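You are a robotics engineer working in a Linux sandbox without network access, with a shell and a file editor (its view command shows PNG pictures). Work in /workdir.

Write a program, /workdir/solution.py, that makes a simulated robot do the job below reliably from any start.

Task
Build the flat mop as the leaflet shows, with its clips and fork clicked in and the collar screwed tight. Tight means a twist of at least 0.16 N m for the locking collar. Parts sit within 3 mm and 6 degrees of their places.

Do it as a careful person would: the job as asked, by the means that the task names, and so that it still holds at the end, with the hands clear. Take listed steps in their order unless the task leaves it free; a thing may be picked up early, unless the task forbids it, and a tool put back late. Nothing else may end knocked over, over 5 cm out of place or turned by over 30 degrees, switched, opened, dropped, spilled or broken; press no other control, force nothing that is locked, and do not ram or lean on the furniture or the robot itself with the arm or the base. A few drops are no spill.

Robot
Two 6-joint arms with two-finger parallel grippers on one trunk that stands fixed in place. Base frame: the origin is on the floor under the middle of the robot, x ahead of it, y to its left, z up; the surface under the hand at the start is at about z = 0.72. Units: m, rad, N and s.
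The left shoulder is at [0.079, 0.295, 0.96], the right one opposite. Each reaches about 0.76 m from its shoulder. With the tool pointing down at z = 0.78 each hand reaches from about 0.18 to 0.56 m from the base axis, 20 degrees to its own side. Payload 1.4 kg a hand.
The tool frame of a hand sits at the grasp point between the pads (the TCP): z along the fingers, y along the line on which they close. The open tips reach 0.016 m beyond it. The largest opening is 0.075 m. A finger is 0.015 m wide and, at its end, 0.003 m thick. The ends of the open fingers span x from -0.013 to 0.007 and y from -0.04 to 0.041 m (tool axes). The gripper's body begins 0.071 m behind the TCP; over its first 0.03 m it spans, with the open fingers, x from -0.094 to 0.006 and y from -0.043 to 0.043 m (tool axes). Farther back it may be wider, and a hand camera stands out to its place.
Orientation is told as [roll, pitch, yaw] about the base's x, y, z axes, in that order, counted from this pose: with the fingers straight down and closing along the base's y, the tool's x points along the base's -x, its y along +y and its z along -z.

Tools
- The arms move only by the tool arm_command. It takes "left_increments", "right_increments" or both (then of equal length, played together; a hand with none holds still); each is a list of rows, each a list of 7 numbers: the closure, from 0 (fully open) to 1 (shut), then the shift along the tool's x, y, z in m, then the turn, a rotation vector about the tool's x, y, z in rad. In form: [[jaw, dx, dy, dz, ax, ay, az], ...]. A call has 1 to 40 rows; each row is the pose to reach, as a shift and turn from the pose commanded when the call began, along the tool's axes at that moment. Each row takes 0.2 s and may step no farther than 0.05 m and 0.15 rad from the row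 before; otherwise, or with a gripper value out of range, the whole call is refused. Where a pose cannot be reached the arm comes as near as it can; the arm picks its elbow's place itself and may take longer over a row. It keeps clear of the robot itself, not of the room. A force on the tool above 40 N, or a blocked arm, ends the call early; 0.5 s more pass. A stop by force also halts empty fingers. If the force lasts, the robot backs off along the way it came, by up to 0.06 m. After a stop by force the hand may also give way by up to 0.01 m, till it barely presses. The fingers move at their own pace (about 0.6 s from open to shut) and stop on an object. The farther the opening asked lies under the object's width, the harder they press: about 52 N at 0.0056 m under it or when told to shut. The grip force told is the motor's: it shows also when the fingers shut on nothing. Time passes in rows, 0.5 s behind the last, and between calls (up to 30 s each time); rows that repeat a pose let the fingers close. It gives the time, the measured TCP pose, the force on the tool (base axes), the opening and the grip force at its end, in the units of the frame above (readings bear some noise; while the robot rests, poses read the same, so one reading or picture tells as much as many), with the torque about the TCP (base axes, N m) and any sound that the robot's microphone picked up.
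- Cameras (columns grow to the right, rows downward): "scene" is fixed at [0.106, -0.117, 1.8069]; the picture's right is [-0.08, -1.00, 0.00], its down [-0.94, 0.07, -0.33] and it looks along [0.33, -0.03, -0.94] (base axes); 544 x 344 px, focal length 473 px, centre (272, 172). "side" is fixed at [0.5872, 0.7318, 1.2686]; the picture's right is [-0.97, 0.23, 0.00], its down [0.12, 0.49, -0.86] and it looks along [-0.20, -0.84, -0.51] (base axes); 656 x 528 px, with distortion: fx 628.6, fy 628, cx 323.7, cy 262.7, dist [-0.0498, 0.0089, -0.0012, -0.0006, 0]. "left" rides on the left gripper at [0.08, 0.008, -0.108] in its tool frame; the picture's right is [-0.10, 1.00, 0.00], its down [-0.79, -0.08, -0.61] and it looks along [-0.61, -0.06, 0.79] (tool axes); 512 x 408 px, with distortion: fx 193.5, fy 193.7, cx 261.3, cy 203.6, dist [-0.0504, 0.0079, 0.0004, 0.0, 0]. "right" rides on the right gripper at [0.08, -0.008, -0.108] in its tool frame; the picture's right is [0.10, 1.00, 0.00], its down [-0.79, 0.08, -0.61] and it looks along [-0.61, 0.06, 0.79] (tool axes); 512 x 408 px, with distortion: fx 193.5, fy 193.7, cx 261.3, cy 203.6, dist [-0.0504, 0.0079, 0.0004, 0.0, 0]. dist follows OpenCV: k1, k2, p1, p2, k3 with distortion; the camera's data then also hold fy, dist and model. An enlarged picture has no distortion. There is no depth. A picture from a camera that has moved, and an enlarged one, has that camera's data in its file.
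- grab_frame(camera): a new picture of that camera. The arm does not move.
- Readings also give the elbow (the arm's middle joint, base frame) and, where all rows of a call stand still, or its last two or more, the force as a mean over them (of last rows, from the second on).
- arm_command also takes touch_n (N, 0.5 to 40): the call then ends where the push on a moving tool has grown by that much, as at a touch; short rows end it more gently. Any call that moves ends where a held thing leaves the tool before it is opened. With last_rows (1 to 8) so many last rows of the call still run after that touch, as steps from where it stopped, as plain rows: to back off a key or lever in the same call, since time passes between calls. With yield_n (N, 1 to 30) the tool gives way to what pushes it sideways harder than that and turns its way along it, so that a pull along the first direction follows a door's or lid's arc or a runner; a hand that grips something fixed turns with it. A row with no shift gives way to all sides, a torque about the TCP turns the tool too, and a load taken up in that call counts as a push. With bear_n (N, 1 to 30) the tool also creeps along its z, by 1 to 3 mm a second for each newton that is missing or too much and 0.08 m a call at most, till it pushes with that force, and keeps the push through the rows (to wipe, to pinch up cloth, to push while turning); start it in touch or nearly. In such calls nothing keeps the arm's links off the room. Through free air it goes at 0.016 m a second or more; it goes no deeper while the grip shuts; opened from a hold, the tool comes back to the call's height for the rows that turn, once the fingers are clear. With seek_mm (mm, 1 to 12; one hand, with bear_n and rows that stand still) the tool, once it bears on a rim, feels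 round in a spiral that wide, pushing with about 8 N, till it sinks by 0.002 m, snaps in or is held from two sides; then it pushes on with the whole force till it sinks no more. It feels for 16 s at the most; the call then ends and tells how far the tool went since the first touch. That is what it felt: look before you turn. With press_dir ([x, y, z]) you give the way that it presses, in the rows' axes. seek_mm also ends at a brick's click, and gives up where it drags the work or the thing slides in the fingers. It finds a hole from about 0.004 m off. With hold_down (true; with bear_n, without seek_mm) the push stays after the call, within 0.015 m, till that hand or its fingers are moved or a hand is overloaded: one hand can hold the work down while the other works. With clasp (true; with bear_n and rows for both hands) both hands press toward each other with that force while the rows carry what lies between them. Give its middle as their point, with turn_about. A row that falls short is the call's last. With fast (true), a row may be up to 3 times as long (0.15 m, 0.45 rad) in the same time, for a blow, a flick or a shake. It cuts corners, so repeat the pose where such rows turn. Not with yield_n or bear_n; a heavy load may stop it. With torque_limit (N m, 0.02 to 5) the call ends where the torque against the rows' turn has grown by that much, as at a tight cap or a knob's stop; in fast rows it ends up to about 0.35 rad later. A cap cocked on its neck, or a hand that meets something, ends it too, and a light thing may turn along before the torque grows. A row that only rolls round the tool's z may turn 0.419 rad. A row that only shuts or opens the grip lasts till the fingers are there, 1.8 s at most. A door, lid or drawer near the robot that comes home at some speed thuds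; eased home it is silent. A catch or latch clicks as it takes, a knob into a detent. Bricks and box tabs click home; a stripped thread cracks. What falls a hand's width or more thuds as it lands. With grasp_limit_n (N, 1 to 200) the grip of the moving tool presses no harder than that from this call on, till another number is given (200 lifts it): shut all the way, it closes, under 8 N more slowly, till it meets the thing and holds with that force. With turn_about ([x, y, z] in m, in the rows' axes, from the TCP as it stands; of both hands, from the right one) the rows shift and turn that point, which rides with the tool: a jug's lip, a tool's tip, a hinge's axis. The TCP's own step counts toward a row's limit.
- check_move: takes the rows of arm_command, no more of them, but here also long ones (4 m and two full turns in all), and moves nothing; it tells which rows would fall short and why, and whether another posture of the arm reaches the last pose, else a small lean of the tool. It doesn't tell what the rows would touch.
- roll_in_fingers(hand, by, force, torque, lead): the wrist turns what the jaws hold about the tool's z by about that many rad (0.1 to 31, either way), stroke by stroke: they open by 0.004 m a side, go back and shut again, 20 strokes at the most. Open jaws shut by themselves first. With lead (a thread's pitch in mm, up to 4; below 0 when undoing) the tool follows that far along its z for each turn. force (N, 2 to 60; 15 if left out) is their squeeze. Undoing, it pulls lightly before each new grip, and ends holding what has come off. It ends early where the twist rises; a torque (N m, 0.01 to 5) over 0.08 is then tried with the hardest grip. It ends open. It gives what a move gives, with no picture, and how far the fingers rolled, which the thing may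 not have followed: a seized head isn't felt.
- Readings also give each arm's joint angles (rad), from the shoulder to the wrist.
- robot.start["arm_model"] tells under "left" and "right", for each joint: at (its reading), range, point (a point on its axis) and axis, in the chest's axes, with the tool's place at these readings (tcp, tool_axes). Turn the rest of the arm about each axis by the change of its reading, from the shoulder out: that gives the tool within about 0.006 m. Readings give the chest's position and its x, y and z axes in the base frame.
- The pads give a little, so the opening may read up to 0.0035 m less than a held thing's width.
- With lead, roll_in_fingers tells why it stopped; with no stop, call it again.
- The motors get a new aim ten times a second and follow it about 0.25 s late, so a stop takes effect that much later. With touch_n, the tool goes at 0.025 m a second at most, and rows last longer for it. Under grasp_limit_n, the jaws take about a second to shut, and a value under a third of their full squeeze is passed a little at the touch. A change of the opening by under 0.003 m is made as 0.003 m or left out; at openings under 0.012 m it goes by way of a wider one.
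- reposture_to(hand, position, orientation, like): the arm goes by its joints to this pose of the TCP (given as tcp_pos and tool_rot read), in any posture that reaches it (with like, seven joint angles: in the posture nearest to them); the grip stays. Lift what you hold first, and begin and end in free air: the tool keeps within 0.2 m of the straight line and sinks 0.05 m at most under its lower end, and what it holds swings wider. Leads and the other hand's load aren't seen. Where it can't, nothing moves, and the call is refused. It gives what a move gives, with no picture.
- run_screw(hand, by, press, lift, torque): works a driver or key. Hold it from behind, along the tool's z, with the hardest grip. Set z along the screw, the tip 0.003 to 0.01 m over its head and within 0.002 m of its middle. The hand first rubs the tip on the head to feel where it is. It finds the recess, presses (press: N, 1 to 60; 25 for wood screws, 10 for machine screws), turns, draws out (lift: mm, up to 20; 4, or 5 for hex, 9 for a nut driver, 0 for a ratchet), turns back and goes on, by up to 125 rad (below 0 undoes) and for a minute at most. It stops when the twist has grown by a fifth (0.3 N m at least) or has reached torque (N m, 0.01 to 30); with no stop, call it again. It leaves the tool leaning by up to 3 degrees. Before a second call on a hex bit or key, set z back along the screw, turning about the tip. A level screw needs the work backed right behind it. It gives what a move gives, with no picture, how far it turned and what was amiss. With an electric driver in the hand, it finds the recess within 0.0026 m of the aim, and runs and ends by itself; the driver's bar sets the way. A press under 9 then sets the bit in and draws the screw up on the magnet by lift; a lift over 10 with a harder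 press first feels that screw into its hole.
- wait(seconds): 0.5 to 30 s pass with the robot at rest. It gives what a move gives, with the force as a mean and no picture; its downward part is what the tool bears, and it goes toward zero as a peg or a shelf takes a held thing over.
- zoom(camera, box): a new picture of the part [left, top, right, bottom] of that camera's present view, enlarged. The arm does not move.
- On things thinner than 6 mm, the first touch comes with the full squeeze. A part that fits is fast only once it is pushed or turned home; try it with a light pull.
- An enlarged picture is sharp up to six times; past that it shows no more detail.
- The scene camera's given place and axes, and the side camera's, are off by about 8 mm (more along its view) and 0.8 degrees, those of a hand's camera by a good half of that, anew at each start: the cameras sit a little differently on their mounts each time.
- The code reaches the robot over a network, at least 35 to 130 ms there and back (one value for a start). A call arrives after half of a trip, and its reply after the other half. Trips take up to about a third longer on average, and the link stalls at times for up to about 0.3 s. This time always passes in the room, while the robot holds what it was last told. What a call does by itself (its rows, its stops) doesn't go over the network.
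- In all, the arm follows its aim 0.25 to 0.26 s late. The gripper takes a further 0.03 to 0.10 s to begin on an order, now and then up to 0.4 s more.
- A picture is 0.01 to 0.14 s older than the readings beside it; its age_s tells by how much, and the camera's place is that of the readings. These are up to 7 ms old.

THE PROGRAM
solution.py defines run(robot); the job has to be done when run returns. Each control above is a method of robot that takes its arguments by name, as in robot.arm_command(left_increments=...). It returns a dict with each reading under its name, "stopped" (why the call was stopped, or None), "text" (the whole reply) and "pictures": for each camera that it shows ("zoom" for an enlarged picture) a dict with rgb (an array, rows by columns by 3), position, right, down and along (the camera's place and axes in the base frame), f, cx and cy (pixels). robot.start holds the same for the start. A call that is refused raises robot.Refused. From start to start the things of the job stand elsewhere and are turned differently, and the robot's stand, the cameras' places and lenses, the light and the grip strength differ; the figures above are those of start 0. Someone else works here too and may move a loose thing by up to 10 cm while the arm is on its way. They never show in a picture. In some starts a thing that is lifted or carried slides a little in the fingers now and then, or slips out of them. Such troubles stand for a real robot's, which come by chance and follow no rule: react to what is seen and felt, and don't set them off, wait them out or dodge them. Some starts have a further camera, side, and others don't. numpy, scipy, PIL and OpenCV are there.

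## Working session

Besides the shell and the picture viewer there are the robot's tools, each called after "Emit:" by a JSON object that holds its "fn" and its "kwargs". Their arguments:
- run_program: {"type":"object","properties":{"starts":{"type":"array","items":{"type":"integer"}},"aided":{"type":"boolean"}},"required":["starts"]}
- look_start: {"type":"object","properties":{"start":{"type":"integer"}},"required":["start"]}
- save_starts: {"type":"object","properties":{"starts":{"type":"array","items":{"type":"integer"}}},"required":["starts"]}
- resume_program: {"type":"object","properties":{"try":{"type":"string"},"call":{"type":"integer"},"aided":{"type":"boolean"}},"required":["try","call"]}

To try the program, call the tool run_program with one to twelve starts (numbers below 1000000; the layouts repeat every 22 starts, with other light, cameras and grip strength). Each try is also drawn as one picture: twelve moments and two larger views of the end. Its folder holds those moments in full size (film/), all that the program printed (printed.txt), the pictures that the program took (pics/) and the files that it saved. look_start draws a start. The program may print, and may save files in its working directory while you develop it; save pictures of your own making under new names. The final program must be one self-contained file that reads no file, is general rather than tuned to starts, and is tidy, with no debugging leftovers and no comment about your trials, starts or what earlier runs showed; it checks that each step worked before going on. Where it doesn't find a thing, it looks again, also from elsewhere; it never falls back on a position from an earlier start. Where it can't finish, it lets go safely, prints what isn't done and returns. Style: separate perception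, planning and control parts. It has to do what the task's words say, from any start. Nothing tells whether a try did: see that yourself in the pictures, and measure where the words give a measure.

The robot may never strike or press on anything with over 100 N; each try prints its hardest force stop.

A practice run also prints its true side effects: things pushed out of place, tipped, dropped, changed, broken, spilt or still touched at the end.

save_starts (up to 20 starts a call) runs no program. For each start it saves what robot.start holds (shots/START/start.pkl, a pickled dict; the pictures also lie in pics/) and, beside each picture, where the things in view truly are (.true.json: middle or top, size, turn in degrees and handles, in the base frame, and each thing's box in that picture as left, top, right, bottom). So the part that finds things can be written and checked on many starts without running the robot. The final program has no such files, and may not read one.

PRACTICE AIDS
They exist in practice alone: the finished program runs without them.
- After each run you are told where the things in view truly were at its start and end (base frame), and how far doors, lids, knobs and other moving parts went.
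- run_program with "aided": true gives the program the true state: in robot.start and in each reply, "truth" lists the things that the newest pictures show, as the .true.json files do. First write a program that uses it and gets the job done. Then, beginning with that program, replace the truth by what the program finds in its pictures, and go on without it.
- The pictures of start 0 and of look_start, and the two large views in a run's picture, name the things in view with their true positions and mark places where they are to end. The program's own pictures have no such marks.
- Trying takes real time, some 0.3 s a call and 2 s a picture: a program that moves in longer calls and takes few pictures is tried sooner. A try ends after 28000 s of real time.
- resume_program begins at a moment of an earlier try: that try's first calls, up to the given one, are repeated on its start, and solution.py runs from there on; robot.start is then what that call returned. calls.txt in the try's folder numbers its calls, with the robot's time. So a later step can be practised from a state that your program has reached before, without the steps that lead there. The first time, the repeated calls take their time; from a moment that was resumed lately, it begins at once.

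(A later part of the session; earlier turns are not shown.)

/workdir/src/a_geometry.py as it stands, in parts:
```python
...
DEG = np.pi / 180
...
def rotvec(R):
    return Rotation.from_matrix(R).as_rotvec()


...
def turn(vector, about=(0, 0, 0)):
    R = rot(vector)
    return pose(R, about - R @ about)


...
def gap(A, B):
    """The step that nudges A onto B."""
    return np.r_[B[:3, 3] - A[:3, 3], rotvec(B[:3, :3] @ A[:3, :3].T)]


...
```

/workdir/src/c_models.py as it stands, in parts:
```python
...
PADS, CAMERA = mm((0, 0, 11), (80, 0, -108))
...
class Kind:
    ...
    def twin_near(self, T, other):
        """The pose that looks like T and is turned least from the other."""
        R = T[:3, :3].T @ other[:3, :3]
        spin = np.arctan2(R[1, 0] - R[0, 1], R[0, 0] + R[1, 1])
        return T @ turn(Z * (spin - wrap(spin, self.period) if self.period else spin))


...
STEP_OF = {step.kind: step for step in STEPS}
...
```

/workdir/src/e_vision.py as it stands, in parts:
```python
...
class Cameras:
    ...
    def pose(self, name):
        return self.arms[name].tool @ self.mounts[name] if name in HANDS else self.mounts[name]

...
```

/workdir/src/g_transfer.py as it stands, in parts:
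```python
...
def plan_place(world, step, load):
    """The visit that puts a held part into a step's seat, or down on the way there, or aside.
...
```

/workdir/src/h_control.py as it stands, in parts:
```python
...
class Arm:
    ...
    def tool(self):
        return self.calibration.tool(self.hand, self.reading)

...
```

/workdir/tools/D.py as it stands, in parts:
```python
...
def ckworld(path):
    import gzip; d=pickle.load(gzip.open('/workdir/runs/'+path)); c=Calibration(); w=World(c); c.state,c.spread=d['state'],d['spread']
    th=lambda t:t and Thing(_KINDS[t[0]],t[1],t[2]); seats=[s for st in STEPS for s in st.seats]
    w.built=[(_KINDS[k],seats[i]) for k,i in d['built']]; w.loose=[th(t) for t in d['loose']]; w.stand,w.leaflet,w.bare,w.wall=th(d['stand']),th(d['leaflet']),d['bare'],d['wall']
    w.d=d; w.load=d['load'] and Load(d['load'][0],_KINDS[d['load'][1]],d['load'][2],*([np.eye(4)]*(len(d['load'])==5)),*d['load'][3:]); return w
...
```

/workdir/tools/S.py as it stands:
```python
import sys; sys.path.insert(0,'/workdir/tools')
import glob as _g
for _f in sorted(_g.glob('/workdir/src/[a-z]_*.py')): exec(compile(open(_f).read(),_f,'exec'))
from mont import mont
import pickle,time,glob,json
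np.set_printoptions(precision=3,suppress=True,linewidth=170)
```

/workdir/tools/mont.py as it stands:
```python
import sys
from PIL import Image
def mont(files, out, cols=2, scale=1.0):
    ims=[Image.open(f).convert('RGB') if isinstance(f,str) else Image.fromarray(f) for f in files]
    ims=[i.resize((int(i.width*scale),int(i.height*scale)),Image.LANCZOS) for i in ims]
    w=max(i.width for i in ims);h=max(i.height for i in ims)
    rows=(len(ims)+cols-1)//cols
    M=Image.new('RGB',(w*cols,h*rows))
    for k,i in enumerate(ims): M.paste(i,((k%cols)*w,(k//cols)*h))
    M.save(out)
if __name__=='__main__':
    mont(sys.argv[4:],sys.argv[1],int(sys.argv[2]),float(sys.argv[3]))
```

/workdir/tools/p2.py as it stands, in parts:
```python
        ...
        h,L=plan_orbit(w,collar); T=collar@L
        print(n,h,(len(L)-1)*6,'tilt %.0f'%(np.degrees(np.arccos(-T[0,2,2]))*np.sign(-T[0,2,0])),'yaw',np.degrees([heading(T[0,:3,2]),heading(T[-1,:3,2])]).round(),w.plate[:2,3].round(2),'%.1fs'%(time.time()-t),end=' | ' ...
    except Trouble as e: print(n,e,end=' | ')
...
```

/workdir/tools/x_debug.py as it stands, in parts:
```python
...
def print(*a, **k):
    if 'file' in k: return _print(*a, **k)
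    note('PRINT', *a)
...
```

```bash
cd /workdir; cat runs/100_start189/printed.txt | head -40; sed -n 335,375p runs/100_start189/calls.txt; ls runs | tail -30; cat tools/D.py | head -30; cat tools/py
```

```text
The clip has clicked in.
The clip has clicked in.
The clip has clicked in.
The clip has clicked in.
The fork has clicked in.
The socket is on.
Trouble: the pin has slid too far in the fingers.
The socket is on.
Trouble: there is no place for the pin.
Trouble: there is no place for the pin.
Trouble: there is no place for the pin.
Trouble: there is no place for the pin.
Trouble: there is no place for the pin.
Trouble: there is no place for the pin.
Trouble: there is no place for the pin.
Trouble: there is no place for the pin.
Trouble: there is no place for the pin.
Not done: fit the socket, fit the pin, fit the tube, fit the collar, tighten the collar, set the pin square
335 561.2 s zoom
336 562.6 s arm_command
337 567.5 s arm_command
338 570.9 s arm_command
339 573.1 s arm_command
340 573.2 s zoom
341 575.8 s arm_command
342 577.8 s arm_command
343 579.4 s arm_command
344 581.1 s arm_command
345 582.1 s arm_command
346 583.9 s arm_command
347 584.0 s zoom
348 589.5 s arm_command
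349 591.7 s arm_command
350 593.9 s arm_command
351 594.0 s zoom
352 594.6 s zoom
353 600.5 s arm_command
354 600.6 s zoom
355 600.7 s zoom
356 603.6 s arm_command
357 603.7 s zoom
358 606.4 s arm_command
359 606.5 s zoom
360 606.6 s zoom
361 606.7 s zoom
362 606.8 s zoom
363 607.0 s zoom
364 607.1 s zoom
365 607.2 s zoom
366 613.1 s arm_command
367 613.2 s zoom
368 613.5 s zoom
369 619.5 s arm_command
370 619.6 s zoom
371 619.7 s zoom
372 622.6 s arm_command
373 622.7 s zoom
374 625.5 s arm_command
375 625.6 s zoom
088_start177
088_start178
088_start179
088_start180
088_start186
089_start173
090_start173
091_start173
092_start173
093_start173
094_start173
095_start173
096_start173
097_start173
098_start10
098_start173
098_start32
099_start173
100_start187
100_start188
100_start189
100_start190
100_start191
100_start192
100_start193
100_start194
100_start195
100_start196
100_start197
100_start198
from S import *
import os
def load(run): return pickle.load(open(run+'/log.pkl','rb'))
RUNS=sorted(glob.glob('/workdir/runs/009_*')+glob.glob('/workdir/runs/010_*'))
G=lambda a,g=0.65:((np.asarray(a)/255.)**g*255).astype(np.uint8)
KN={'mop plate':PLATE,'cloth clip':CLIP,'swivel fork':FORK,'handle socket':SOCKET,'pivot pin':PIN,'handle tube':TUBE,'locking collar':COLLAR,'handle stand':STAND}
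BY={k.name:k for k in KN.values()}
def campose(c): return pose(Rotation.from_matrix(np.c_[c['right'],c['down'],c['along']]).as_matrix(),c['position'])
def tpose(t):
    k=KN[t['name']]; R=rot(Z*t['yaw']*DEG)@(rot(X*np.pi/2) if t['tilt']>45 else np.eye(3)); return pose(R,t['centre']-R@k.middle)
def things(log): return [(KN[t['name']],tpose(t)) for l in log if l['tag']=='things' for t in l['things'] if t['name'] in KN]
def tchroma(log,cam):
    c=[l for l in log if l['tag']=='wide' and l['cam']==cam][0]['pic']; v=View(c['rgb'],campose(c),c['f'],(c['cx']-.5,c['cy']-.5),(0,0))
    uv=v.project(disc(0.2,0.01)+[0.45,-0.1,0.72]); uv=uv[v.shows(uv)]; a,b=chroma(sample(v.image,uv)); return np.median(a),np.median(b)
def mkview(log,l,cam=None):
    c=l['pic']; h=l['cam']; bl=[s.moved(l['read'][h]) for s in finger_solids(l['width'][h])] if h in HANDS else []
    v=View(c['rgb'],campose(c),c['f'],(c['cx']-.5,c['cy']-.5),tchroma(log,h),bl); v.rgb=c['rgb']
    if cam is not None:
        D=cam@inv(v.camera); v.camera=cam; v.blockers=[s.moved(D) for s in v.blockers]
    return v
def overlay(v,shape,T,txt='',blockers=(),im=None,g=0.65):
    im=G(np.clip(v.image,0,255),g).copy() if im is None else im; e=visible_edges(shape,T,v,blockers)
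    for p,w in zip(e.uv,e.weight): cv2.circle(im,(int(round(p[0])),int(round(p[1]))),1,(0,255,0) if w==1 else (255,0,255),-1)
    cv2.putText(im,txt,(4,24),0,0.8,(255,255,0),2); return im
def calibrated(r,log):
    pl=pickle.load(open('/tmp/plates.pkl','rb')); c=Calibration(); P=[T for k,T in things(log) if k is PLATE][0]; c.state[-3:]=P[0,3],P[1,3],heading(P[:3,0]); c.spread[-3:,-3:]=np.diag([4e-4,4e-4,.006])**2
    for i,l in enumerate(log):
        if l['tag']=='plate':
            h=l['cam']; rd=l['read'][h]; c.update(h,rd,Fit(c.tool(h,rd)@inv(rd)@pl[r,i][0],pl[r,i][1],1,1,99))
    return c
#!/bin/bash
OMP_NUM_THREADS=1 OPENBLAS_NUM_THREADS=1 PYTHONPATH=$PYTHONPATH:/workdir/tools exec python "$@"
```

```bash
cd /workdir; cat src/j_fitter.py
```

```text
# =============================================================================
# Control: fitting the parts
# =============================================================================

SNAPPING = CLIP, FORK
HOPS = [mm((0, 0), (1.4, 0), (-1.4, 0)), mm((0, 0), (2.8, 0), (-2.8, 0), (0, 1.3), (0, -1.3)),
        mm((1.4, 1.3), (-1.4, -1.3), (1.4, -1.3), (-1.4, 1.3))]
SINGLE_HOPS = [[hop] for hop in mm((0, 0), (1.7, 0), (-1.7, 0), (0, 1.2), (0, -1.2), (3.2, 0), (-3.2, 0), (0, 0))]
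PIN_LEANS = [axis * 2.3 * DEG for axis in (0 * Z, Z, -Z, -Y, Y)]
STRIDE, PIN_WEIGHT = 4 * MM, 2.0
COLLAR_HOPS = [mm((0, 0))] * 3


@dataclass
class Fitting:
    """A part that has been let go in its seat, and whether it has been found to be home."""
    step: Step
    seat: np.ndarray
    secured: bool = False


class Fitter(Worker):
    """Puts parts into their seats."""

    def __init__(self, robot):
        super().__init__(robot)
        self.last = None

    def lacking(self, step, seat):
        """How far the held part still has to go to a seat's pose, by the arm's readings."""
        return (seat - self.arms[self.load.hand].tool @ self.load.pose)[:3, 3] @ seat[:3, :3] @ step.way

    def advance(self, step, seat, depth, pace=0.003):
        """Moves the held part along its way till it should have entered that deep; gives how deep it has."""
        arm, way = self.arms[self.load.hand], seat[:3, :3] @ step.way
        arm.slide(shift((self.lacking(step, seat) - step.depth + depth) * way) @ arm.tool, pace)
        return step.depth - self.lacking(step, seat)

    def line_up(self, step, visit, tolerance=0.55 * MM):
        """Brings the held part by sight to just before its seat; gives the seat's pose and the approach."""
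        arm, before = self.arms[visit.hand], shift(-(step.depth + HOVER) * step.way)
        seat = step.kind.twin_near(self.world.plate @ visit.station.seat, visit.pose)
        tip = step.way * (step.kind.hull.corners @ step.way).max()
        way = seat[:3, :3] @ step.way
        target = shift(-6 * MM * way) @ seat @ before @ inv(self.load.pose)
        self.go(arm.hand, shift(-0.008 * way) @ target)
        approach, planned = Approach(arm, target, way), self.load
        for attempt in range(5):
            approach.settle(target, 0.45 * MM if attempt else np.inf, apply(self.load.pose, tip))
            close_up = self.check_load(also=[apply(seat @ before, tip) + 0.012 * way])
            plate = sight_plate(self.cameras, self.world, arm.hand, 0 if attempt else 0.01, [close_up], self.load)
            part = arm.tool @ self.load.pose
            seat = step.kind.twin_near(plate @ visit.station.seat, part)
            target = seat @ before @ inv(self.load.pose)
            miss = apply(inv(seat @ before) @ part, tip) - tip
            aside, lean = np.linalg.norm(np.cross(miss, step.way)), np.linalg.norm(gap(part, seat)[3:])
            note("line", attempt, miss * 1000, gap(part, seat)[3:] / DEG)
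            home = step.kind.twin_near(self.world.plate @ visit.station.seat, part) @ inv(self.load.pose)
            self.check_room(planned, home)
            if aside < tolerance * (1 + attempt / 4) and lean < 1.5 * DEG and abs(miss @ step.way) < 2 * MM:
                break
        return seat, approach

    def line_up_collar(self, step, visit):
        """Brings the collar over the tube, whose top it would hide from there and is so seen from beside it."""
        arm, before = self.arms[visit.hand], shift((step.depth + HOVER) * Z)
        top = apply(self.world.plate @ TUBE_SEAT, TUBE_LENGTH * Z)
        look = beside(self.space(arm.hand), visit.pose @ before @ inv(self.load.pose), self.load, top)
        self.go(arm.hand, shift(0.01 * Z) @ look)
        approach, planned = Approach(arm, look, -Z), self.load
        approach.settle(look)
        view = self.check_load(also=[top - 0.04 * Z, *around(top, 0.015)])
        plate = self.world.plate
        with suppress(Trouble):
            plate = sight_plate(self.cameras, self.world, arm.hand, 0.01, (), self.load)
        view.camera = self.cameras.pose(arm.hand)
        tube = sight_tube(view, plate @ TUBE_SEAT, Thing(COLLAR, arm.tool @ self.load.pose).solids)
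        seat = COLLAR.twin_near(tube @ inv(TUBE_SEAT) @ COLLAR_SEAT, visit.pose)
        target = seat @ before @ inv(self.load.pose)
        self.check_room(planned, seat @ inv(self.load.pose))
        arm.slide(shift(0.008 * Z) @ target)
        approach.settle(target, 0.5 * MM)
        return seat, approach

    def probe(self, step, seat, depth=12 * MM):
        """Tries the held part in the opening that it stands before; gives the seat's pose if it goes in that deep."""
        arm, entered = self.arms[self.load.hand], self.advance(step, seat, depth)
        note("IN", step.kind.name, "entered", entered * 1000, "of", depth * 1000, arm.push)
        if entered < depth - 5 * MM:
            arm.exert(4 * seat[:3, :3] @ step.way, apply(arm.tool, PADS))
            entered = step.depth - self.lacking(step, seat)
            note("  nudged", entered * 1000, arm.push)
        return seat if entered > depth - 6.5 * MM else None

    def probe_tube(self, step, seat):
        """Tries the tube in the socket and looks where its foot has got to, as the rim may swing it aside."""
        if self.probe(step, seat) is None:
            return None
        self.check_load()
        foot = (inv(seat) @ self.arms[self.load.hand].tool @ self.load.pose)[:3, 3]
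        note("FOOT", foot * 1000)
        return seat if np.hypot(*foot[:2]) < 8 * MM and foot[2] < step.depth - 3 * MM else None

    def centre_collar(self, seat, tolerance, guess):
        """Moves the collar aside till the tube is seen in its middle.

        A camera that looks from the side can't tell how far off they are; that way, the tool goes to a guessed place.
        """
        arm, tube = self.arms[self.load.hand], seat @ inv(COLLAR_SEAT) @ TUBE_SEAT
        blind = blind_way(arm.tool)
        for _ in range(4):
            view = self.check_load()
            collar, miss = arm.tool @ self.load.pose, 0 * Z
            with suppress(Trouble):
                seen = (sight_shoulder if blind.any() else sight_knob)(view, tube, collar)
                miss = (seen - apply(collar, COLLAR_LIP * Z)) * (1, 1, 0)
            note("  knob", miss * 1000)
            miss += blind * (blind @ (guess - apply(arm.tool, PADS) - miss))
            if np.linalg.norm(miss) < tolerance:
                return
            arm.slide(shift(miss) @ arm.tool)

    def probe_collar(self, step, seat):
        """Lowers the collar over the knob and then over the tube's shoulder, on which its lip may land."""
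        arm = self.arms[self.load.hand]
        start = apply(arm.tool, PADS)
        for depth in mm(14, 28):
            if self.probe(step, seat, depth) is None:
                return None
            self.centre_collar(seat, 1.2 * MM, start)
        for hop in mm(0, 2.5, -2.5, 4.5, -4.5):
            self.advance(step, seat, 37 * MM)
            self.centre_collar(seat, 0.6 * MM, start + hop * blind_way(arm.tool))
            if self.probe(step, seat, 53 * MM) is not None:
                return seat
            arm.relax()
        return None

    def feed(self, arm, plate, home, way, weight=0.0):
        """Moves the tool along a way to a pose, both in the plate's frame; gives the plate's pose and the way left.

        The tool bears down with a weight, and its push grows while it lags. The light plate gives way to a little
        more, so each stride is checked by sight. In the first one, the joints' play looks like such a slide.
        """
        force, plates, lefts = weight / 2, [plate], [np.inf, (home - inv(plate) @ arm.tool)[:3, 3] @ way]
        while lefts[-1] > 0 and force < 3 + weight and np.linalg.norm(gap(plates[0], plate)[:3]) < 0.012:
            ahead, before = plate[:3, :3] @ way, arm.tool
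            arm.exert(force * ahead - weight * Z, apply(before, PADS), plate @ shift((STRIDE - lefts[-1]) * way) @ home)
            self.world.calibration.loosen_plate(3 * MM)
            with suppress(Trouble):
                plate = sight_plate(self.cameras, self.world, arm.hand, 0.012, (), self.load)
            plates.append(plate)
            lefts.append((home - inv(plate) @ arm.tool)[:3, 3] @ way)
            note("FEED", force, "left", lefts[-1] * 1000, "slid", gap(plates[0], plate)[:3] @ ahead * 1000, arm.push @ plate[:3, :3], gap(home, inv(plate) @ arm.tool)[[1, 2, 4, 5]] * (1000, 1000, 1 / DEG, 1 / DEG))
            force = max(force + 1 - gap(before, arm.tool)[:3] @ ahead / STRIDE, 0)
            dragged = len(plates) > 3 and gap(plates[-3], plate)[:3] @ ahead > 0.7 * STRIDE
            if lefts[-3] - lefts[-1] < STRIDE / 2 and (dragged or force > 2 * weight or lefts[-1] < STRIDE):
                break
        return plate, lefts[-1]

    def probe_pin(self, step, seat):
        """Feeds the pin through the holes, leaning it anew where it misses the far one or sticks, or else out again.

        Gives the seat if it stays in. Once past the first rim it bears down: if it lifts the plate, it takes it along.
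        """
        arm = self.arms[self.load.hand]
        on_plate = min(step.seats, key=lambda T: np.linalg.norm(gap(self.world.plate @ T, seat)))
        way, home = on_plate[:3, :3] @ step.way, shift(self.lacking(step, seat) * step.way) @ inv(seat) @ arm.tool
        outside = shift(-(step.depth + HOVER) * way) @ on_plate @ home
        plate, left = self.feed(arm, seat @ inv(on_plate), shift((HOVER + 5 * MM) * way) @ outside, way)
        if left > 3 * MM:
            return None
        for lean in PIN_LEANS:
            leaning = on_plate @ turn(lean)
            plate, left = self.feed(arm, plate, leaning @ home, leaning[:3, :3] @ step.way, PIN_WEIGHT)
            if left < 4 * MM:
                return plate @ on_plate
            arm.relax()
            note("lean after", lean / DEG)
            leaving = left > 15 * MM or lean is PIN_LEANS[-1]
            back = outside if leaving else shift(-(left + 6 * MM) * way) @ on_plate @ home
            plate, left = self.feed(arm, plate, back, -way, PIN_WEIGHT)
            if leaving and left < HOVER + 3 * MM:
                return None
        return plate @ on_plate

    def enter(self, step, visit):
        """Feels for the opening: a part that lands on the rim is lifted and tried a little aside. Gives the seat."""
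        arm = self.arms[visit.hand]
        probe = {PIN: self.probe_pin, TUBE: self.probe_tube, COLLAR: self.probe_collar}.get(step.kind, self.probe)
        for hops in {PIN: SINGLE_HOPS, TUBE: SINGLE_HOPS, COLLAR: COLLAR_HOPS}.get(step.kind, HOPS):
            seat, approach = (self.line_up_collar if step.kind is COLLAR else self.line_up)(step, visit)
            start = arm.tool
            across = start[:3, 1] * np.copysign(1, start[:3, 1] @ seat[:3, 1])
            sideways = np.c_[unit(np.cross(across, approach.way)), across]
            for hop in hops:
                if hop.any():
                    note("hop", hop * 1000)
                    approach.settle(shift(sideways @ hop) @ start, 0.5 * MM)
                with arm.way_back():
                    entered = probe(step, seat)
                if entered is not None:
                    return entered
                arm.relax()
                arm.slide(shift(-0.004 * approach.way) @ start, 0.004)
            self.world.calibration.loosen_plate(2 * MM)
        raise Trouble(f"the {step.kind.name} does not go in")

    def lower_socket(self, step, seat):
        """Lowers the socket to the fork's floor, past the low walls on which it may land."""
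        arm = self.arms[self.load.hand]
        start, lacks = arm.tool, []
        for aside in mm(0, 2.5, -2.5, 4.5, -4.5, 0):
            if lacks:
                arm.slide(shift(aside * seat[:3, 1]) @ start, 0.003)
            self.advance(step, seat, step.depth + 2 * MM)
            arm.exert(-5 * Z, apply(arm.tool, PADS))
            lacks.append(self.lacking(step, seat))
            note("LACK", aside * 1000, lacks[-1] * 1000, arm.push)
            arm.relax()
            if lacks[-1] < max(2.3 * MM, lacks[0] - 3.5 * MM):
                break

    def bear(self, arm, point, forces):
        """Presses down harder and harder till there is a click."""
        for force in forces:
            if self.link.latched or not arm.exert(-force * Z, apply(arm.tool, point)):
                break
            note("PRESS", force, apply(arm.tool, point) * 1000, arm.push, self.link.latched)
        arm.relax()

    def press(self, step, seat, short=0.0):
        """Pushes on a part that lies that far short of its seat, with the fingertips or by a pinch; gives the hand."""
        visit = plan_press(self.world, step, seat)
        arm, on_plate = self.arms[visit.hand], inv(self.world.plate) @ visit.tool
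        way = visit.pose[:3, :3] @ step.way
        self.park(other_hand(arm.hand))
        arm.open_to(visit.grasp.width)
        self.go(arm.hand, shift(0.025 * Z - (short + 0.015) * way) @ visit.tool)
        approach = Approach(arm, visit.tool, way)
        approach.settle(shift(0.012 * Z - (short + 0.013) * way) @ visit.tool)
        plate = sight_plate(self.cameras, self.world, arm.hand, 0.01)
        approach.settle(shift(-(short + 0.012) * way) @ plate @ on_plate, 1 * MM)
        with arm.way_back(visit.grasp.width):
            if step is LEVELLING:
                arm.slide(shift(2 * MM * way) @ plate @ on_plate, 0.002)
                arm.exert(2 * way, apply(arm.tool, FINGER_REACH * Z))
                arm.relax()
            elif step.kind is PIN:
                self.feed(arm, plate, shift(2 * MM * way @ plate[:3, :3]) @ on_plate, way @ plate[:3, :3])
                arm.relax()
            else:
                arm.slide(shift(4 * MM * way) @ plate @ on_plate, 0.003)
                arm.open_to(0 if step.kind is SOCKET else visit.grasp.width)
                self.bear(arm, FINGER_REACH * Z, (8, 16, 22, 28, 34))
                arm.open_to(visit.grasp.width)
        arm.slide(shift(-0.025 * way) @ arm.tool, 0.008)
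        return arm.hand

    def push_in(self, step, seat):
        """Takes the held part from the opening to the end of its way."""
        arm, way = self.arms[self.load.hand], seat[:3, :3] @ step.way
        if step.kind is SOCKET:
            return self.lower_socket(step, seat)
        if step.kind is not PIN and self.lacking(step, seat) > 2 * MM:
            self.advance(step, seat, *((step.depth - 0.02, 0.005) if step.kind is COLLAR else (step.depth + 2 * MM,)))
        note("LACK", self.lacking(step, seat) * 1000, arm.push)
        if step.kind in SNAPPING:
            return self.bear(arm, PADS, (9, 14, 18, 22))
        arm.exert((2 if step.kind is PIN else 5) * way, apply(arm.tool, PADS))
        note("LACK", self.lacking(step, seat) * 1000, arm.push, self.link.latched)
        arm.relax()

    def insert(self, step, visit):
        """Takes the held part to its seat, pushes it in and lets it go."""
        arm = self.arms[visit.hand]
        if step.kind in SNAPPING:
            self.link.latched = False
        seat = self.enter(step, visit)
        try:
            self.push_in(step, seat)
        except Trouble as trouble:
            print(f"While the {step.kind.name} went in, {trouble}.")
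            arm.relax()
        self.world.built.append((step.kind, visit.station.seat))
        self.last = Fitting(step, visit.station.seat)
        self.let_go()

    def inspect(self, step, seat, hand=None, looks=3):
        """A fitted part's pose in its seat's frame, as a hand sees it from where it is or from elsewhere; or None."""
        world = self.world
        middle = apply(world.plate @ seat, step.kind.middle)
        across = (world.plate @ seat)[:3, :3] @ step.way * (step.kind is PIN)
        for left in reversed(range(looks)):
            if not hand or abs(unit(middle - self.cameras.pose(hand)[:3, 3]) @ across) > ACROSS:
                hand = self.look_at(middle, (0.16, 0.2, 0.25, 0.3, 0.36, 0.45), across=across)
            world.calibration.loosen_plate(3 * MM)
            try:
                plate = sight_plate(self.cameras, world, hand, 0.02)
            except Trouble:
                if not left:
                    raise
                hand = None
                continue
            view = self.cameras.look(hand, around(apply(plate @ seat, step.kind.hull.corners), 0.012))
            others = [Thing(kind, plate @ at) for kind, at in [(PLATE, np.eye(4))] + world.built if at is not seat]
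            blockers = [solid for thing in others + world.loose + [world.stand] for solid in thing.solids]
            fit = sight_seated(view, step, plate @ seat, blockers)
            _seated(view, step, plate @ seat, fit, blockers)
            if fit.score > 0.35:
                return inv(plate @ seat) @ fit.pose
            hand = None
        return None

    def secure(self, hand=None):
        """Sees to it that the part fitted last is home. One that can't be got there counts as loose again."""
        fitting = self.last
        step, seat = fitting.step, fitting.seat
        for attempt in range(4):
            clicked = step.kind in SNAPPING and self.link.latched
            off = self.inspect(step, seat, hand, 1 if clicked else 3)
            short = np.inf if off is None else -off[:3, 3] @ step.way
            needs_push = 1.8 * MM < short < 12 * MM if step.kind is PIN else step.kind in SNAPPING and not clicked
            if off is None or attempt == 3 or not needs_push:
                break
            hand = self.press(step, seat, max(short, 0))
        no_socket = step.kind is PIN and self.inspect(STEP_OF[SOCKET], SOCKET_SEAT, hand) is None
        fitting.secured = not no_socket and (clicked or short < step.slack)
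        if fitting.secured:
            print(f"The {step.kind.name} has clicked in." if clicked else f"The {step.kind.name} is on.")
            return self.refasten() if step.kind in (SOCKET, PIN, TUBE) else None
        self.unfit(step, off)
        if step.kind is PIN and off is not None:
            self.draw_pin(fitting)
        if no_socket:
            self.unfit(STEP_OF[SOCKET], None)
            raise Trouble("the socket has fallen out of the fork")
        if off is None or step.kind is PIN:
            raise Trouble(f"the {step.kind.name} is not in its seat")

    def draw_pin(self, fitting):
        """Grips a pin that has not gone home, levels it and draws it out. If that fails, it counts as fitted again."""
        world, step, seat, pin = self.world, fitting.step, fitting.seat, self.world.loose[-1]
        try:
            if not any(self.grip(plan_pick(world, step, pin), pin) for _ in range(2)):
                raise Trouble("the pin does not stay where it is")
            arm = self.arms[self.load.hand]
            plate = sight_plate(self.cameras, world, arm.hand, 0.012, [self.check_load()], self.load)
            off = inv(plate @ seat) @ arm.tool @ self.load.pose
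            level = turn(X * rotvec(off[:3, :3])) @ inv(self.load.pose)
            arm.slide(plate @ seat @ shift(X * off[:3, 3]) @ level, 0.002)
            outside = seat @ shift(-(step.depth + 0.01) * X) @ level
            _, left = self.feed(arm, plate, outside, -seat[:3, 0], PIN_WEIGHT)
            arm.relax()
            if left > 7 * MM:
                raise Trouble("the pin sticks in the fork")
        except Trouble:
            world.built.append((PIN, seat))
            self.last = fitting
            if self.load:
                self.let_go()
            raise

    def dress_pin(self):
        """Pushes the pin home if it has crept out, and presses on its head till that turns no further."""
        step, hand, before = STEP_OF[PIN], None, np.inf
        seat = next(at for kind, at in self.world.built if kind is PIN)
        for attempt in range(8):
            off = self.inspect(step, seat, hand)
            if off is None:
                raise Trouble("the pin is not in its seat")
            short, roll = -off[0, 3], wrap(rotvec(off[:3, :3])[0], np.pi / 2)
            if short > 1.3 * MM:
                hand, before = self.press(step, seat, short), np.inf
            elif abs(roll) > 8 * DEG or abs(roll - before) > (1 + attempt) * 1.1 * DEG:
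                hand, before = self.press(LEVELLING, seat, 3 * MM), roll
            else:
                return
        raise Trouble("the pin does not stay square in its seat")

    def unfit(self, step, off):
        """Counts the part fitted last as loose again; off is its pose in its seat's frame, if that is known."""
        self.last, T = None, self.world.plate @ self.world.built.pop()[1]
        if off is not None:
            out = -(step.depth + off[:3, 3] @ step.way + 0.01) * (T @ off)[:3, :3] @ step.way
            self.world.loose.append(Thing(step.kind, T @ off, out=out))

    def refasten(self):
        """If the fork has been heard to come loose, presses it back in through the socket."""
        for _ in range(2):
            if not self.link.latched:
                self.press(STEP_OF[SOCKET], SOCKET_SEAT)
```

```bash
cd /workdir; cat tools/mk.sh; grep -l "CHECKPOINT" runs/09[0-9]*/log.txt runs/08[5-9]*/log.txt 2>/dev/null | head -30; cat tools/S.py | head -20; cat src/h_control.py
```

```text
#!/bin/bash
# tools/mk.sh [checkpoint]  -> debug build
cd /workdir
cat > tools/x_full.py <<F
@guarded
def run(robot):
    w = restore(robot, '/workdir/runs/$1') if robot.start['time'] > 1 else Builder(robot)
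    ${2:-w.build()}
    verdict(w)
F
python tools/build.py tools/x_debug.py tools/x_full.py
cd /tmp && python -c "
import sys; sys.path.insert(0,'/workdir'); import solution"
runs/098_start10/log.txt
runs/098_start173/log.txt
runs/098_start32/log.txt
runs/085_start153/log.txt
runs/089_start173/log.txt
import sys; sys.path.insert(0,'/workdir/tools')
import glob as _g
for _f in sorted(_g.glob('/workdir/src/[a-z]_*.py')): exec(compile(open(_f).read(),_f,'exec'))
from mont import mont
import pickle,time,glob,json
np.set_printoptions(precision=3,suppress=True,linewidth=170)
# =============================================================================
# Control: the arms
# =============================================================================

ROW_SHIFT, ROW_TURN, MOST_ROWS, MOST_CALLS = 0.04, 0.11, 40, 20


def eased(count):
    """Shares of a way for that many rows, the first and last ones shorter."""
    steps = np.minimum(np.minimum(np.arange(count), np.arange(count)[::-1]) + 1.0, 2)
    return np.cumsum(steps) / steps.sum()


def joint_rows(hand, start, goal, pace=1.0):
    shares = np.linspace(0, 1, 41)
    T = forward(hand, start + np.outer(shares, goal - start))
    turns = Rotation.from_matrix(T[1:, :3, :3] @ T[:-1, :3, :3].transpose(0, 2, 1)).magnitude()
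    effort = np.maximum(np.linalg.norm(np.diff(T[:, :3, 3], axis=0), axis=1) / ROW_SHIFT, turns / ROW_TURN) / pace
    effort = np.r_[0, np.cumsum(effort + 1e-9)]
    shares = np.interp(eased(int(effort[-1]) + 2) * effort[-1], effort, shares)
    return list(forward(hand, start + np.outer(shares, goal - start)))


class Arm:
    """One soft arm. It is told true poses, which its calibration turns into those of its readings.

    Its aim is the pose last commanded, which is only guessed after a call that has stopped or fallen short. Its
    lead is how far the joints' aims had to be ahead of them, against weight and friction, at the last stop in free air.
    """

    def __init__(self, link, hand, calibration):
        self.link, self.hand, self.calibration = link, hand, calibration
        self.closure, self.lead = 1 - self.width / WIDEST, np.zeros(6)
        self.aim, self.guessed = self.reading, False

    def read(self, name):
        return np.array(self.link.readings[f"{self.hand}_{name}"], float)

    @property
    def reading(self):
        return pose(Rotation.from_euler("xyz", self.read("tool_rot")).as_matrix() @ TOOL_DOWN, self.read("tcp_pos"))

    @property
    def tool(self):
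        return self.calibration.tool(self.hand, self.reading)

    @property
    def joints(self):
        return inverse(self.hand, self.tool)[0]

    @property
    def width(self):
        return float(self.read("gripper_width"))

    def posture(self, tool=None):
        """The joint readings, now or when the tool has this pose."""
        return (inverse(self.hand, self.reading) if tool is None else self.calibration.posture(self.hand, tool))[0]

    def play(self, aims, leaning=False):
        """Runs through the aims in as many calls as they need; tells if it got through.

        Where a row falls short, a free arm's aim lies by its reading, but a leaning arm's far beyond it.
        """
        while aims:
            steps = inv(self.aim) @ np.array(aims[:MOST_ROWS])
            turns = Rotation.from_matrix(steps[:, :3, :3]).as_rotvec()
            count = np.argmax(np.r_[np.linalg.norm(turns, axis=1), np.inf] > 2)
            rows = np.c_[np.full(len(steps), np.clip(self.closure, 0, 1)), steps[:, :3, 3], turns][:count]
            reply = self.link.call("arm_command", **{f"{self.hand}_increments": rows.tolist()})
            stopped, short = reply["stopped"], re.search(r"out of reach.*?row (\d+)", reply["text"])
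            if stopped or short:
                self.aim, self.guessed = aims[int(short[1]) - 1] if leaning and not stopped else self.reading, True
                if stopped and not leaning:
                    raise Trouble(f"the {self.hand} arm {stopped}")
                return False
            self.aim, aims = aims[count - 1], aims[count:]
        return True

    def follow(self, postures, pace=1.0, leaning=False):
        postures = [inverse(self.hand, self.aim)[0], *postures]
        aims = [T for a, b in zip(postures, postures[1:]) for T in joint_rows(self.hand, a, b, pace)]
        return self.play(aims + aims[-1:] * 2, leaning)

    def travel(self, route):
        """Follows a route through free air, where the aim is known to lie by the reading; tells if it got there."""
        if self.guessed:
            self.aim, self.guessed = self.reading, False
        postures = [self.posture(T) for T in forward(self.hand, route[1:])]
        through = self.follow(np.clip(postures, JOINT_LOW + 0.02, JOINT_HIGH - 0.02))
        return through or np.linalg.norm(gap(self.tool, forward(self.hand, route[-1]))[:3]) < 0.03

    def slide(self, tool, step=0.012):
        """Goes straight to a pose, keeping the lead that the joints' aims have now."""
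        start, q = self.tool, self.posture()
        lead, way = inverse(self.hand, self.aim)[0] - q, gap(start, tool)
        count = int(max(np.linalg.norm(way[:3]) / step, np.linalg.norm(way[3:]) / (0.6 * ROW_TURN),
                        np.abs(self.posture(tool) - q).max() / (8 * step))) + 1
        aims = [forward(self.hand, self.posture(nudge(start, way * (k + 1) / count)) + lead) for k in range(count)]
        self.play(aims + aims[-1:] * 2)

    def exert(self, force, point, tool=None):
        """Leans on what the hand touches, here or at a pose, with about this force at a point; tells if it could."""
        q = self.posture(tool)
        return self.follow([q + self.lead + give(self.hand, q, point, force)], 0.3, leaning=True)

    def relax(self):
        """Takes the push off, going on past rows that fall short near the trunk."""
        posture = self.posture() + self.lead
        for _ in range(MOST_CALLS):
            if self.follow([posture], 0.4, leaning=True):
                return

    def open_to(self, width):
        self.closure = 1 - min(width, WIDEST) / WIDEST
        self.play([self.aim])

    @contextmanager
    def way_back(self, width=None):
        """If the work within fails, the hand opens to the width, if one is given, and goes back to where it is now."""
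        start = self.tool
        try:
            yield
        except Trouble:
            self.relax()
            if width:
                self.open_to(width)
            self.slide(start, 0.006)
            raise


class Approach:
    """Stops of an arm near one pose, each with a run-up in which every joint moves as it will along the way.

    So play and friction act alike at each stop, and what the aim must lead by is learnt from the earlier ones.
    """

    def __init__(self, arm, tool, way):
        back = arm.posture(shift(-0.012 * unit(way)) @ tool) - arm.posture(tool)
        self.arm, self.way, self.leads = arm, unit(way), []
        self.run_up = np.where(back < -0.002, -1, 1) * np.clip(np.abs(back), 0.018, 0.07)

    def settle(self, tool, tolerance=np.inf, point=PADS):
        """Comes to the pose, again and again till a point of the tool is that near its line."""
        arm, goal, misses = self.arm, self.arm.posture(tool), []
        for attempt in range(6):
            aim = goal + (np.mean(self.leads[-4:], axis=0) if self.leads else 0)
            arm.follow([aim + self.run_up, aim + self.run_up, aim], 0.5)
            self.leads.append(aim - arm.posture())
            miss = apply(arm.tool, point) - apply(tool, point)
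            note("   settle", miss * 1000)
            if np.hypot(np.linalg.norm(np.cross(miss, self.way)), miss @ self.way / 4) < tolerance * (1 + attempt / 4):
                break
            misses.append(np.linalg.norm(miss))
            if attempt > 1 and min(misses[-2:]) > 6 * MM:
                raise Trouble(f"something holds up the {arm.hand} hand")
        arm.lead = np.mean(self.leads[-2:], axis=0)
        note("   lead", arm.lead * 1000, "run", np.sign(self.run_up), "q", goal, (arm.aim - arm.reading)[:3, 3] * 1000)


class Link:
    """The connection to the robot, with its newest readings and whether the last catch heard took or gave way."""

    def __init__(self, robot):
        self.robot, self.readings, self.latched = robot, robot.start, False

    def call(self, name, **arguments):
        try:
            reply = getattr(self.robot, name)(**arguments)
        except self.robot.Refused as refusal:
            raise Trouble(f"{name} was refused: {refusal}") from refusal
        for sound in re.findall("snap|click|pop", " ".join(re.findall("heard: (.*)", reply["text"]))):
            self.latched = sound != "pop"
        if "left_tcp_pos" in reply:
            self.readings = reply
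        return reply
```

```bash
cd /workdir; grep CHECKPOINT runs/098_start10/log.txt | head -30; grep CHECKPOINT runs/098_start32/log.txt | head -30; ls runs/098_start10 | head -50; nproc
```

```text
[70 14s] CHECKPOINT step 0
[74 15s] CHECKPOINT trouble
[87 31s] CHECKPOINT step 0
[99 34s] CHECKPOINT holding
[119 35s] CHECKPOINT step 1
[135 37s] CHECKPOINT holding
[152 38s] CHECKPOINT step 2
[167 43s] CHECKPOINT holding
[294 46s] CHECKPOINT trouble
[323 61s] CHECKPOINT step 2
[344 67s] CHECKPOINT holding
[363 69s] CHECKPOINT step 3
[400 74s] CHECKPOINT holding
[430 76s] CHECKPOINT step 4
[467 78s] CHECKPOINT holding
[497 81s] CHECKPOINT step 5
[514 83s] CHECKPOINT holding
[530 84s] CHECKPOINT step 6
[562 90s] CHECKPOINT holding
[631 98s] CHECKPOINT step 7
[643 100s] CHECKPOINT holding
[666 102s] CHECKPOINT step 8
[700 111s] CHECKPOINT holding
[731 113s] CHECKPOINT screw
[1042 119s] CHECKPOINT review
[61 10s] CHECKPOINT step 0
[74 13s] CHECKPOINT holding
[89 14s] CHECKPOINT step 1
[103 17s] CHECKPOINT holding
[138 18s] CHECKPOINT step 2
[150 21s] CHECKPOINT holding
[183 23s] CHECKPOINT step 3
[221 30s] CHECKPOINT holding
[239 32s] CHECKPOINT step 4
[272 34s] CHECKPOINT holding
[291 36s] CHECKPOINT step 5
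[308 39s] CHECKPOINT holding
[326 40s] CHECKPOINT step 6
[357 47s] CHECKPOINT holding
[410 54s] CHECKPOINT step 7
[423 55s] CHECKPOINT holding
[443 57s] CHECKPOINT step 8
[477 64s] CHECKPOINT holding
[517 66s] CHECKPOINT screw
[827 71s] CHECKPOINT review
calls.txt
ck_070.pkl
ck_074.pkl
ck_087.pkl
ck_099.pkl
ck_1042.pkl
ck_119.pkl
ck_135.pkl
ck_152.pkl
ck_167.pkl
ck_294.pkl
ck_323.pkl
ck_344.pkl
ck_363.pkl
ck_400.pkl
ck_430.pkl
ck_467.pkl
ck_497.pkl
ck_514.pkl
ck_530.pkl
ck_562.pkl
ck_631.pkl
ck_643.pkl
ck_666.pkl
ck_700.pkl
ck_731.pkl
film
film.png
fit_004_plate.jpg
fit_007_fingertips.jpg
fit_008_plate.jpg
fit_012_fingertips.jpg
fit_013_plate.jpg
fit_024_plate.jpg
fit_027_plate.jpg
fit_029_plate.jpg
fit_031_plate.jpg
fit_034_fingertips.jpg
fit_035_plate.jpg
fit_037_plate.jpg
fit_039_plate.jpg
fit_041_plate.jpg
fit_044_plate.jpg
fit_046_plate.jpg
fit_074_thing.jpg
fit_077_plate.jpg
fit_079_plate.jpg
fit_091_thing.jpg
fit_099_load.jpg
fit_1013_plate.jpg
2
```

```bash
cd /workdir; cat > /tmp/sw.py <<'E'
from D import *
import sys
cks={'clip':'098_start32/ck_103.pkl','fork':'098_start32/ck_272.pkl','socket':'098_start32/ck_308.pkl','pin':'098_start32/ck_357.pkl','tube':'098_start32/ck_423.pkl','collar':'098_start32/ck_477.pkl'}
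for name in sys.argv[1:]:
    w=ckworld(cks[name]); l=w.load; step=STEP_OF[l.kind]
    print(name,l.hand,'pose',l.pose[:3,3]*1000,rotvec(l.pose[:3,:3])/DEG, 'tool z in part', l.pose[2,:3])
    for a in (-108,-90,-70,-50,-30,30,50,70,90,108):
        P=turn(Y*a*DEG,PADS)@l.pose; L=replace(l,pose=P,gripped=P); t=time.time()
        try:
            v=plan_place(w,step,L); T=v.pose
            r='seat' if v.station.seat is not None else 'down lean %.0f'%(np.linalg.norm(gap(v.station.pose,l.kind.twin_near(T,v.station.pose))[3:])/DEG)
            r+=' tilt %.0f'%(np.degrees(np.arccos(-v.tool[2,2])))
        except Trouble as e: r=str(e)
        print('  ',a,r,'%.1fs'%(time.time()-t),flush=True)
E
(tools/py /tmp/sw.py pin clip fork > /tmp/sw1.txt 2>&1 &  tools/py /tmp/sw.py socket tube collar > /tmp/sw2.txt 2>&1; wait); cat /tmp/sw1.txt /tmp/sw2.txt
```

```text
pin right pose [14.048 -0.221 11.064] [179.864  -0.319  -5.741] tool z in part [-0.064  0.001 -0.998]
   -108 there is no place for the pin 1.1s
   -90 down lean 50 tilt 36 1.3s
   -70 down lean 30 tilt 36 1.1s
   -50 down lean 8 tilt 38 0.6s
   -30 down lean 0 tilt 26 2.8s
   30 down lean 0 tilt 34 4.5s
   50 down lean 8 tilt 46 1.1s
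   70 down lean 30 tilt 44 1.5s
   90 down lean 50 tilt 44 1.7s
   108 there is no place for the pin 1.0s
clip right pose [-8.738 -0.054 26.286] [  0.009 146.196  -0.025] tool z in part [-0.556 -0.    -0.831]
   -108 there is no place for the clip 1.4s
   -90 there is no place for the clip 1.4s
   -70 there is no place for the clip 1.5s
   -50 down lean 50 tilt 34 1.3s
   -30 down lean 30 tilt 34 1.0s
   30 seat tilt 4 0.4s
   50 seat tilt 16 0.5s
   70 seat tilt 36 0.4s
   90 seat tilt 56 0.4s
   108 down lean 30 tilt 44 1.2s
fork right pose [-19.013  -0.078  31.073] [102.982 103.221  38.98 ] tool z in part [-0.002  0.663 -0.749]
   -108 down lean 30 tilt 29 1.2s
   -90 down lean 0 tilt 41 0.8s
   -70 down lean 0 tilt 21 0.7s
   -50 down lean 0 tilt 2 1.2s
   -30 down lean 0 tilt 19 0.4s
   30 seat tilt 11 0.2s
   50 seat tilt 9 0.2s
   70 seat tilt 29 0.2s
   90 seat tilt 49 0.2s
   108 down lean 0 tilt 23 0.6s
socket right pose [-0.432  0.117 56.008] [127.135 127.218  -0.089] tool z in part [-0.003  0.001 -1.   ]
   -108 there is no place for the socket 1.9s
   -90 down lean 50 tilt 40 1.5s
   -70 down lean 16 tilt 54 0.9s
   -50 seat tilt 50 0.2s
   -30 seat tilt 30 0.2s
   30 seat tilt 30 0.2s
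   50 seat tilt 50 0.2s
   70 down lean 8 tilt 62 0.7s
   90 down lean 30 tilt 60 1.3s
   108 down lean 50 tilt 58 1.6s
tube right pose [-37.869  -0.151 102.546] [ -0.014 157.578   0.079] tool z in part [-0.381  0.001 -0.924]
   -108 down lean 8 tilt 32 3.0s
   -90 down lean 0 tilt 22 1.6s
   -70 down lean 0 tilt 2 2.7s
   -50 seat tilt 72 0.4s
   -30 seat tilt 52 0.4s
   30 seat tilt 8 0.4s
   50 seat tilt 28 0.4s
   70 seat tilt 48 0.4s
   90 seat tilt 68 0.4s
   108 seat tilt 86 0.4s
collar right pose [-8.393 -0.011 17.028] [ -0.061 131.336   0.118] tool z in part [-0.751  0.001 -0.66 ]
   -108 there is no place for the collar 0.8s
   -90 there is no place for the collar 0.8s
   -70 there is no place for the collar 0.8s
   -50 down lean 50 tilt 49 0.7s
   -30 seat tilt 79 0.1s
   30 down lean 0 tilt 19 3.4s
   50 down lean 0 tilt 1 3.8s
   70 down lean 0 tilt 21 3.8s
   90 down lean 0 tilt 41 4.2s
   108 down lean 0 tilt 59 1.2s
```

```bash
cd /workdir; ls runs/100_start189/pics | grep png | sed -n '385,400p' | tr '\n' ' '; python /tmp/mont.py 100_start189 3 391 395 396 >/dev/null; cat /tmp/mont.py; for n in 391 395 396; do cat runs/100_start189/pics/${n}_zoom.json; echo; done
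```

```text
import cv2, numpy as np, sys
d='/workdir/runs/%s/pics/'%sys.argv[1]
ims=[]
for n in map(int,sys.argv[3:]):
    im=cv2.imread(d+'%03d_zoom.png'%n); im=((im/255.)**0.7*255).astype(np.uint8); s=min(330/im.shape[0],420/im.shape[1]); im=cv2.resize(im,None,fx=s,fy=s); im=cv2.copyMakeBorder(im,0,330-im.shape[0],0,420-im.shape[1],0); cv2.putText(im,str(n),(4,22),0,0.7,(0,255,255),2); ims.append(im)
c=int(sys.argv[2])
while len(ims)%c: ims.append(ims[0]*0)
cv2.imwrite('/tmp/m.png',np.vstack([np.hstack(ims[k:k+c]) for k in range(0,len(ims),c)]))
{"position": [0.3267, 0.0604, 0.8684], "right": [0.832, 0.5479, -0.0869], "down": [0.4845, -0.6413, 0.595], "along": [0.2703, -0.5372, -0.799], "f": 542.5, "cx": 261.3, "cy": 361.7, "age_s": 0.087}
{"position": [0.416, -0.1799, 0.8802], "right": [-0.9967, -0.0179, 0.0803], "down": [0.0317, 0.8167, 0.5762], "along": [-0.0758, 0.5768, -0.8134], "f": 376.6, "cx": 254.5, "cy": 374.8, "age_s": 0.102}
{"position": [0.416, -0.1799, 0.8802], "right": [-0.9967, -0.0179, 0.0802], "down": [0.0317, 0.8167, 0.5762], "along": [-0.0757, 0.5768, -0.8134], "f": 177.8, "cx": 261.1, "cy": 204.8, "age_s": 0.086}
```

View /tmp/m.png

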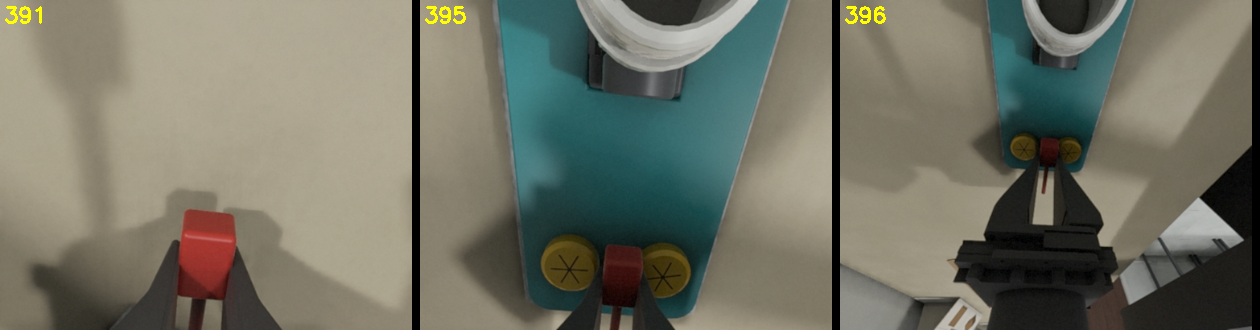

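```bash
cd /workdir; ls runs/100_start189/pics | grep png | awk -F_ '$1>=350 && $1<=400' | tr '\n' ' '; python /tmp/mont.py 100_start189 3 $(ls runs/100_start189/pics | grep zoom.png | awk -F_ '$1>=355 && $1<=391 {print $1}') >/dev/null; for n in $(ls runs/100_start189/pics | grep zoom.png | awk -F_ '$1>=355 && $1<=391 {print $1}'); do echo -n "$n "; cat runs/100_start189/pics/${n}_zoom.json; echo; done; sed -n 305,352p runs/100_start189/calls.txt | tr '\n' ';'
```

```text
354_zoom.png 355_zoom.png 359_zoom.png 368_zoom.png 371_zoom.png 378_zoom.png 384_zoom.png 391_zoom.png 395_zoom.png 396_zoom.png 398_zoom.png 399_zoom.png 355 {"position": [0.3385, -0.3086, 0.9253], "right": [-0.8747, 0.4833, 0.037], "down": [0.3097, 0.4987, 0.8095], "along": [0.3728, 0.7196, -0.5858], "f": 785.5, "cx": 269.5, "cy": 382.9, "age_s": 0.095}
359 {"position": [0.4448, -0.0921, 0.8355], "right": [-0.0943, 0.9939, -0.0562], "down": [0.3802, 0.0881, 0.9207], "along": [0.92, 0.0655, -0.3862], "f": 957.9, "cx": 282.7, "cy": 435.9, "age_s": 0.088}
368 {"position": [0.4803, -0.0932, 0.8065], "right": [-0.0864, 0.9949, -0.0508], "down": [0.3974, 0.0813, 0.9141], "along": [0.9136, 0.0588, -0.4025], "f": 1159.4, "cx": 278.9, "cy": 274.9, "age_s": 0.114}
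371 {"position": [0.4364, -0.1157, 0.7974], "right": [-0.8388, -0.5428, 0.0421], "down": [-0.1369, 0.2851, 0.9487], "along": [-0.5269, 0.79, -0.3135], "f": 1146.2, "cx": 281.6, "cy": 274.1, "age_s": 0.105}
378 {"position": [0.4494, -0.1441, 0.8221], "right": [-0.8375, -0.5435, 0.0572], "down": [-0.1183, 0.2825, 0.9519], "along": [-0.5335, 0.7904, -0.301], "f": 1153.0, "cx": 309.2, "cy": 424.9, "age_s": 0.097}
384 {"position": [0.3244, 0.0696, 0.9104], "right": [0.8307, 0.5526, -0.0679], "down": [0.472, -0.6342, 0.6125], "along": [0.2953, -0.5407, -0.7876], "f": 593.4, "cx": 268.2, "cy": 463.3, "age_s": 0.111}
391 {"position": [0.3267, 0.0604, 0.8684], "right": [0.832, 0.5479, -0.0869], "down": [0.4845, -0.6413, 0.595], "along": [0.2703, -0.5372, -0.799], "f": 542.5, "cx": 261.3, "cy": 361.7, "age_s": 0.087}
305 505.2 s zoom;306 507.6 s arm_command;307 510.0 s arm_command;308 511.6 s arm_command;309 513.0 s arm_command;310 514.0 s arm_command;311 516.7 s arm_command;312 516.8 s zoom;313 517.1 s zoom;314 520.3 s arm_command;315 524.6 s arm_command;316 526.8 s arm_command;317 526.9 s zoom;318 529.5 s arm_command;319 531.8 s arm_command;320 534.0 s arm_command;321 535.8 s arm_command;322 537.2 s arm_command;323 538.2 s arm_command;324 540.0 s arm_command;325 540.1 s zoom;326 547.2 s arm_command;327 548.6 s arm_command;328 548.7 s zoom;329 551.4 s arm_command;330 553.6 s arm_command;331 556.0 s arm_command;332 557.4 s arm_command;333 558.5 s arm_command;334 561.1 s arm_command;335 561.2 s zoom;336 562.6 s arm_command;337 567.5 s arm_command;338 570.9 s arm_command;339 573.1 s arm_command;340 573.2 s zoom;341 575.8 s arm_command;342 577.8 s arm_command;343 579.4 s arm_command;344 581.1 s arm_command;345 582.1 s arm_command;346 583.9 s arm_command;347 584.0 s zoom;348 589.5 s arm_command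;349 591.7 s arm_command;350 593.9 s arm_command;351 594.0 s zoom;352 594.6 s zoom;
```

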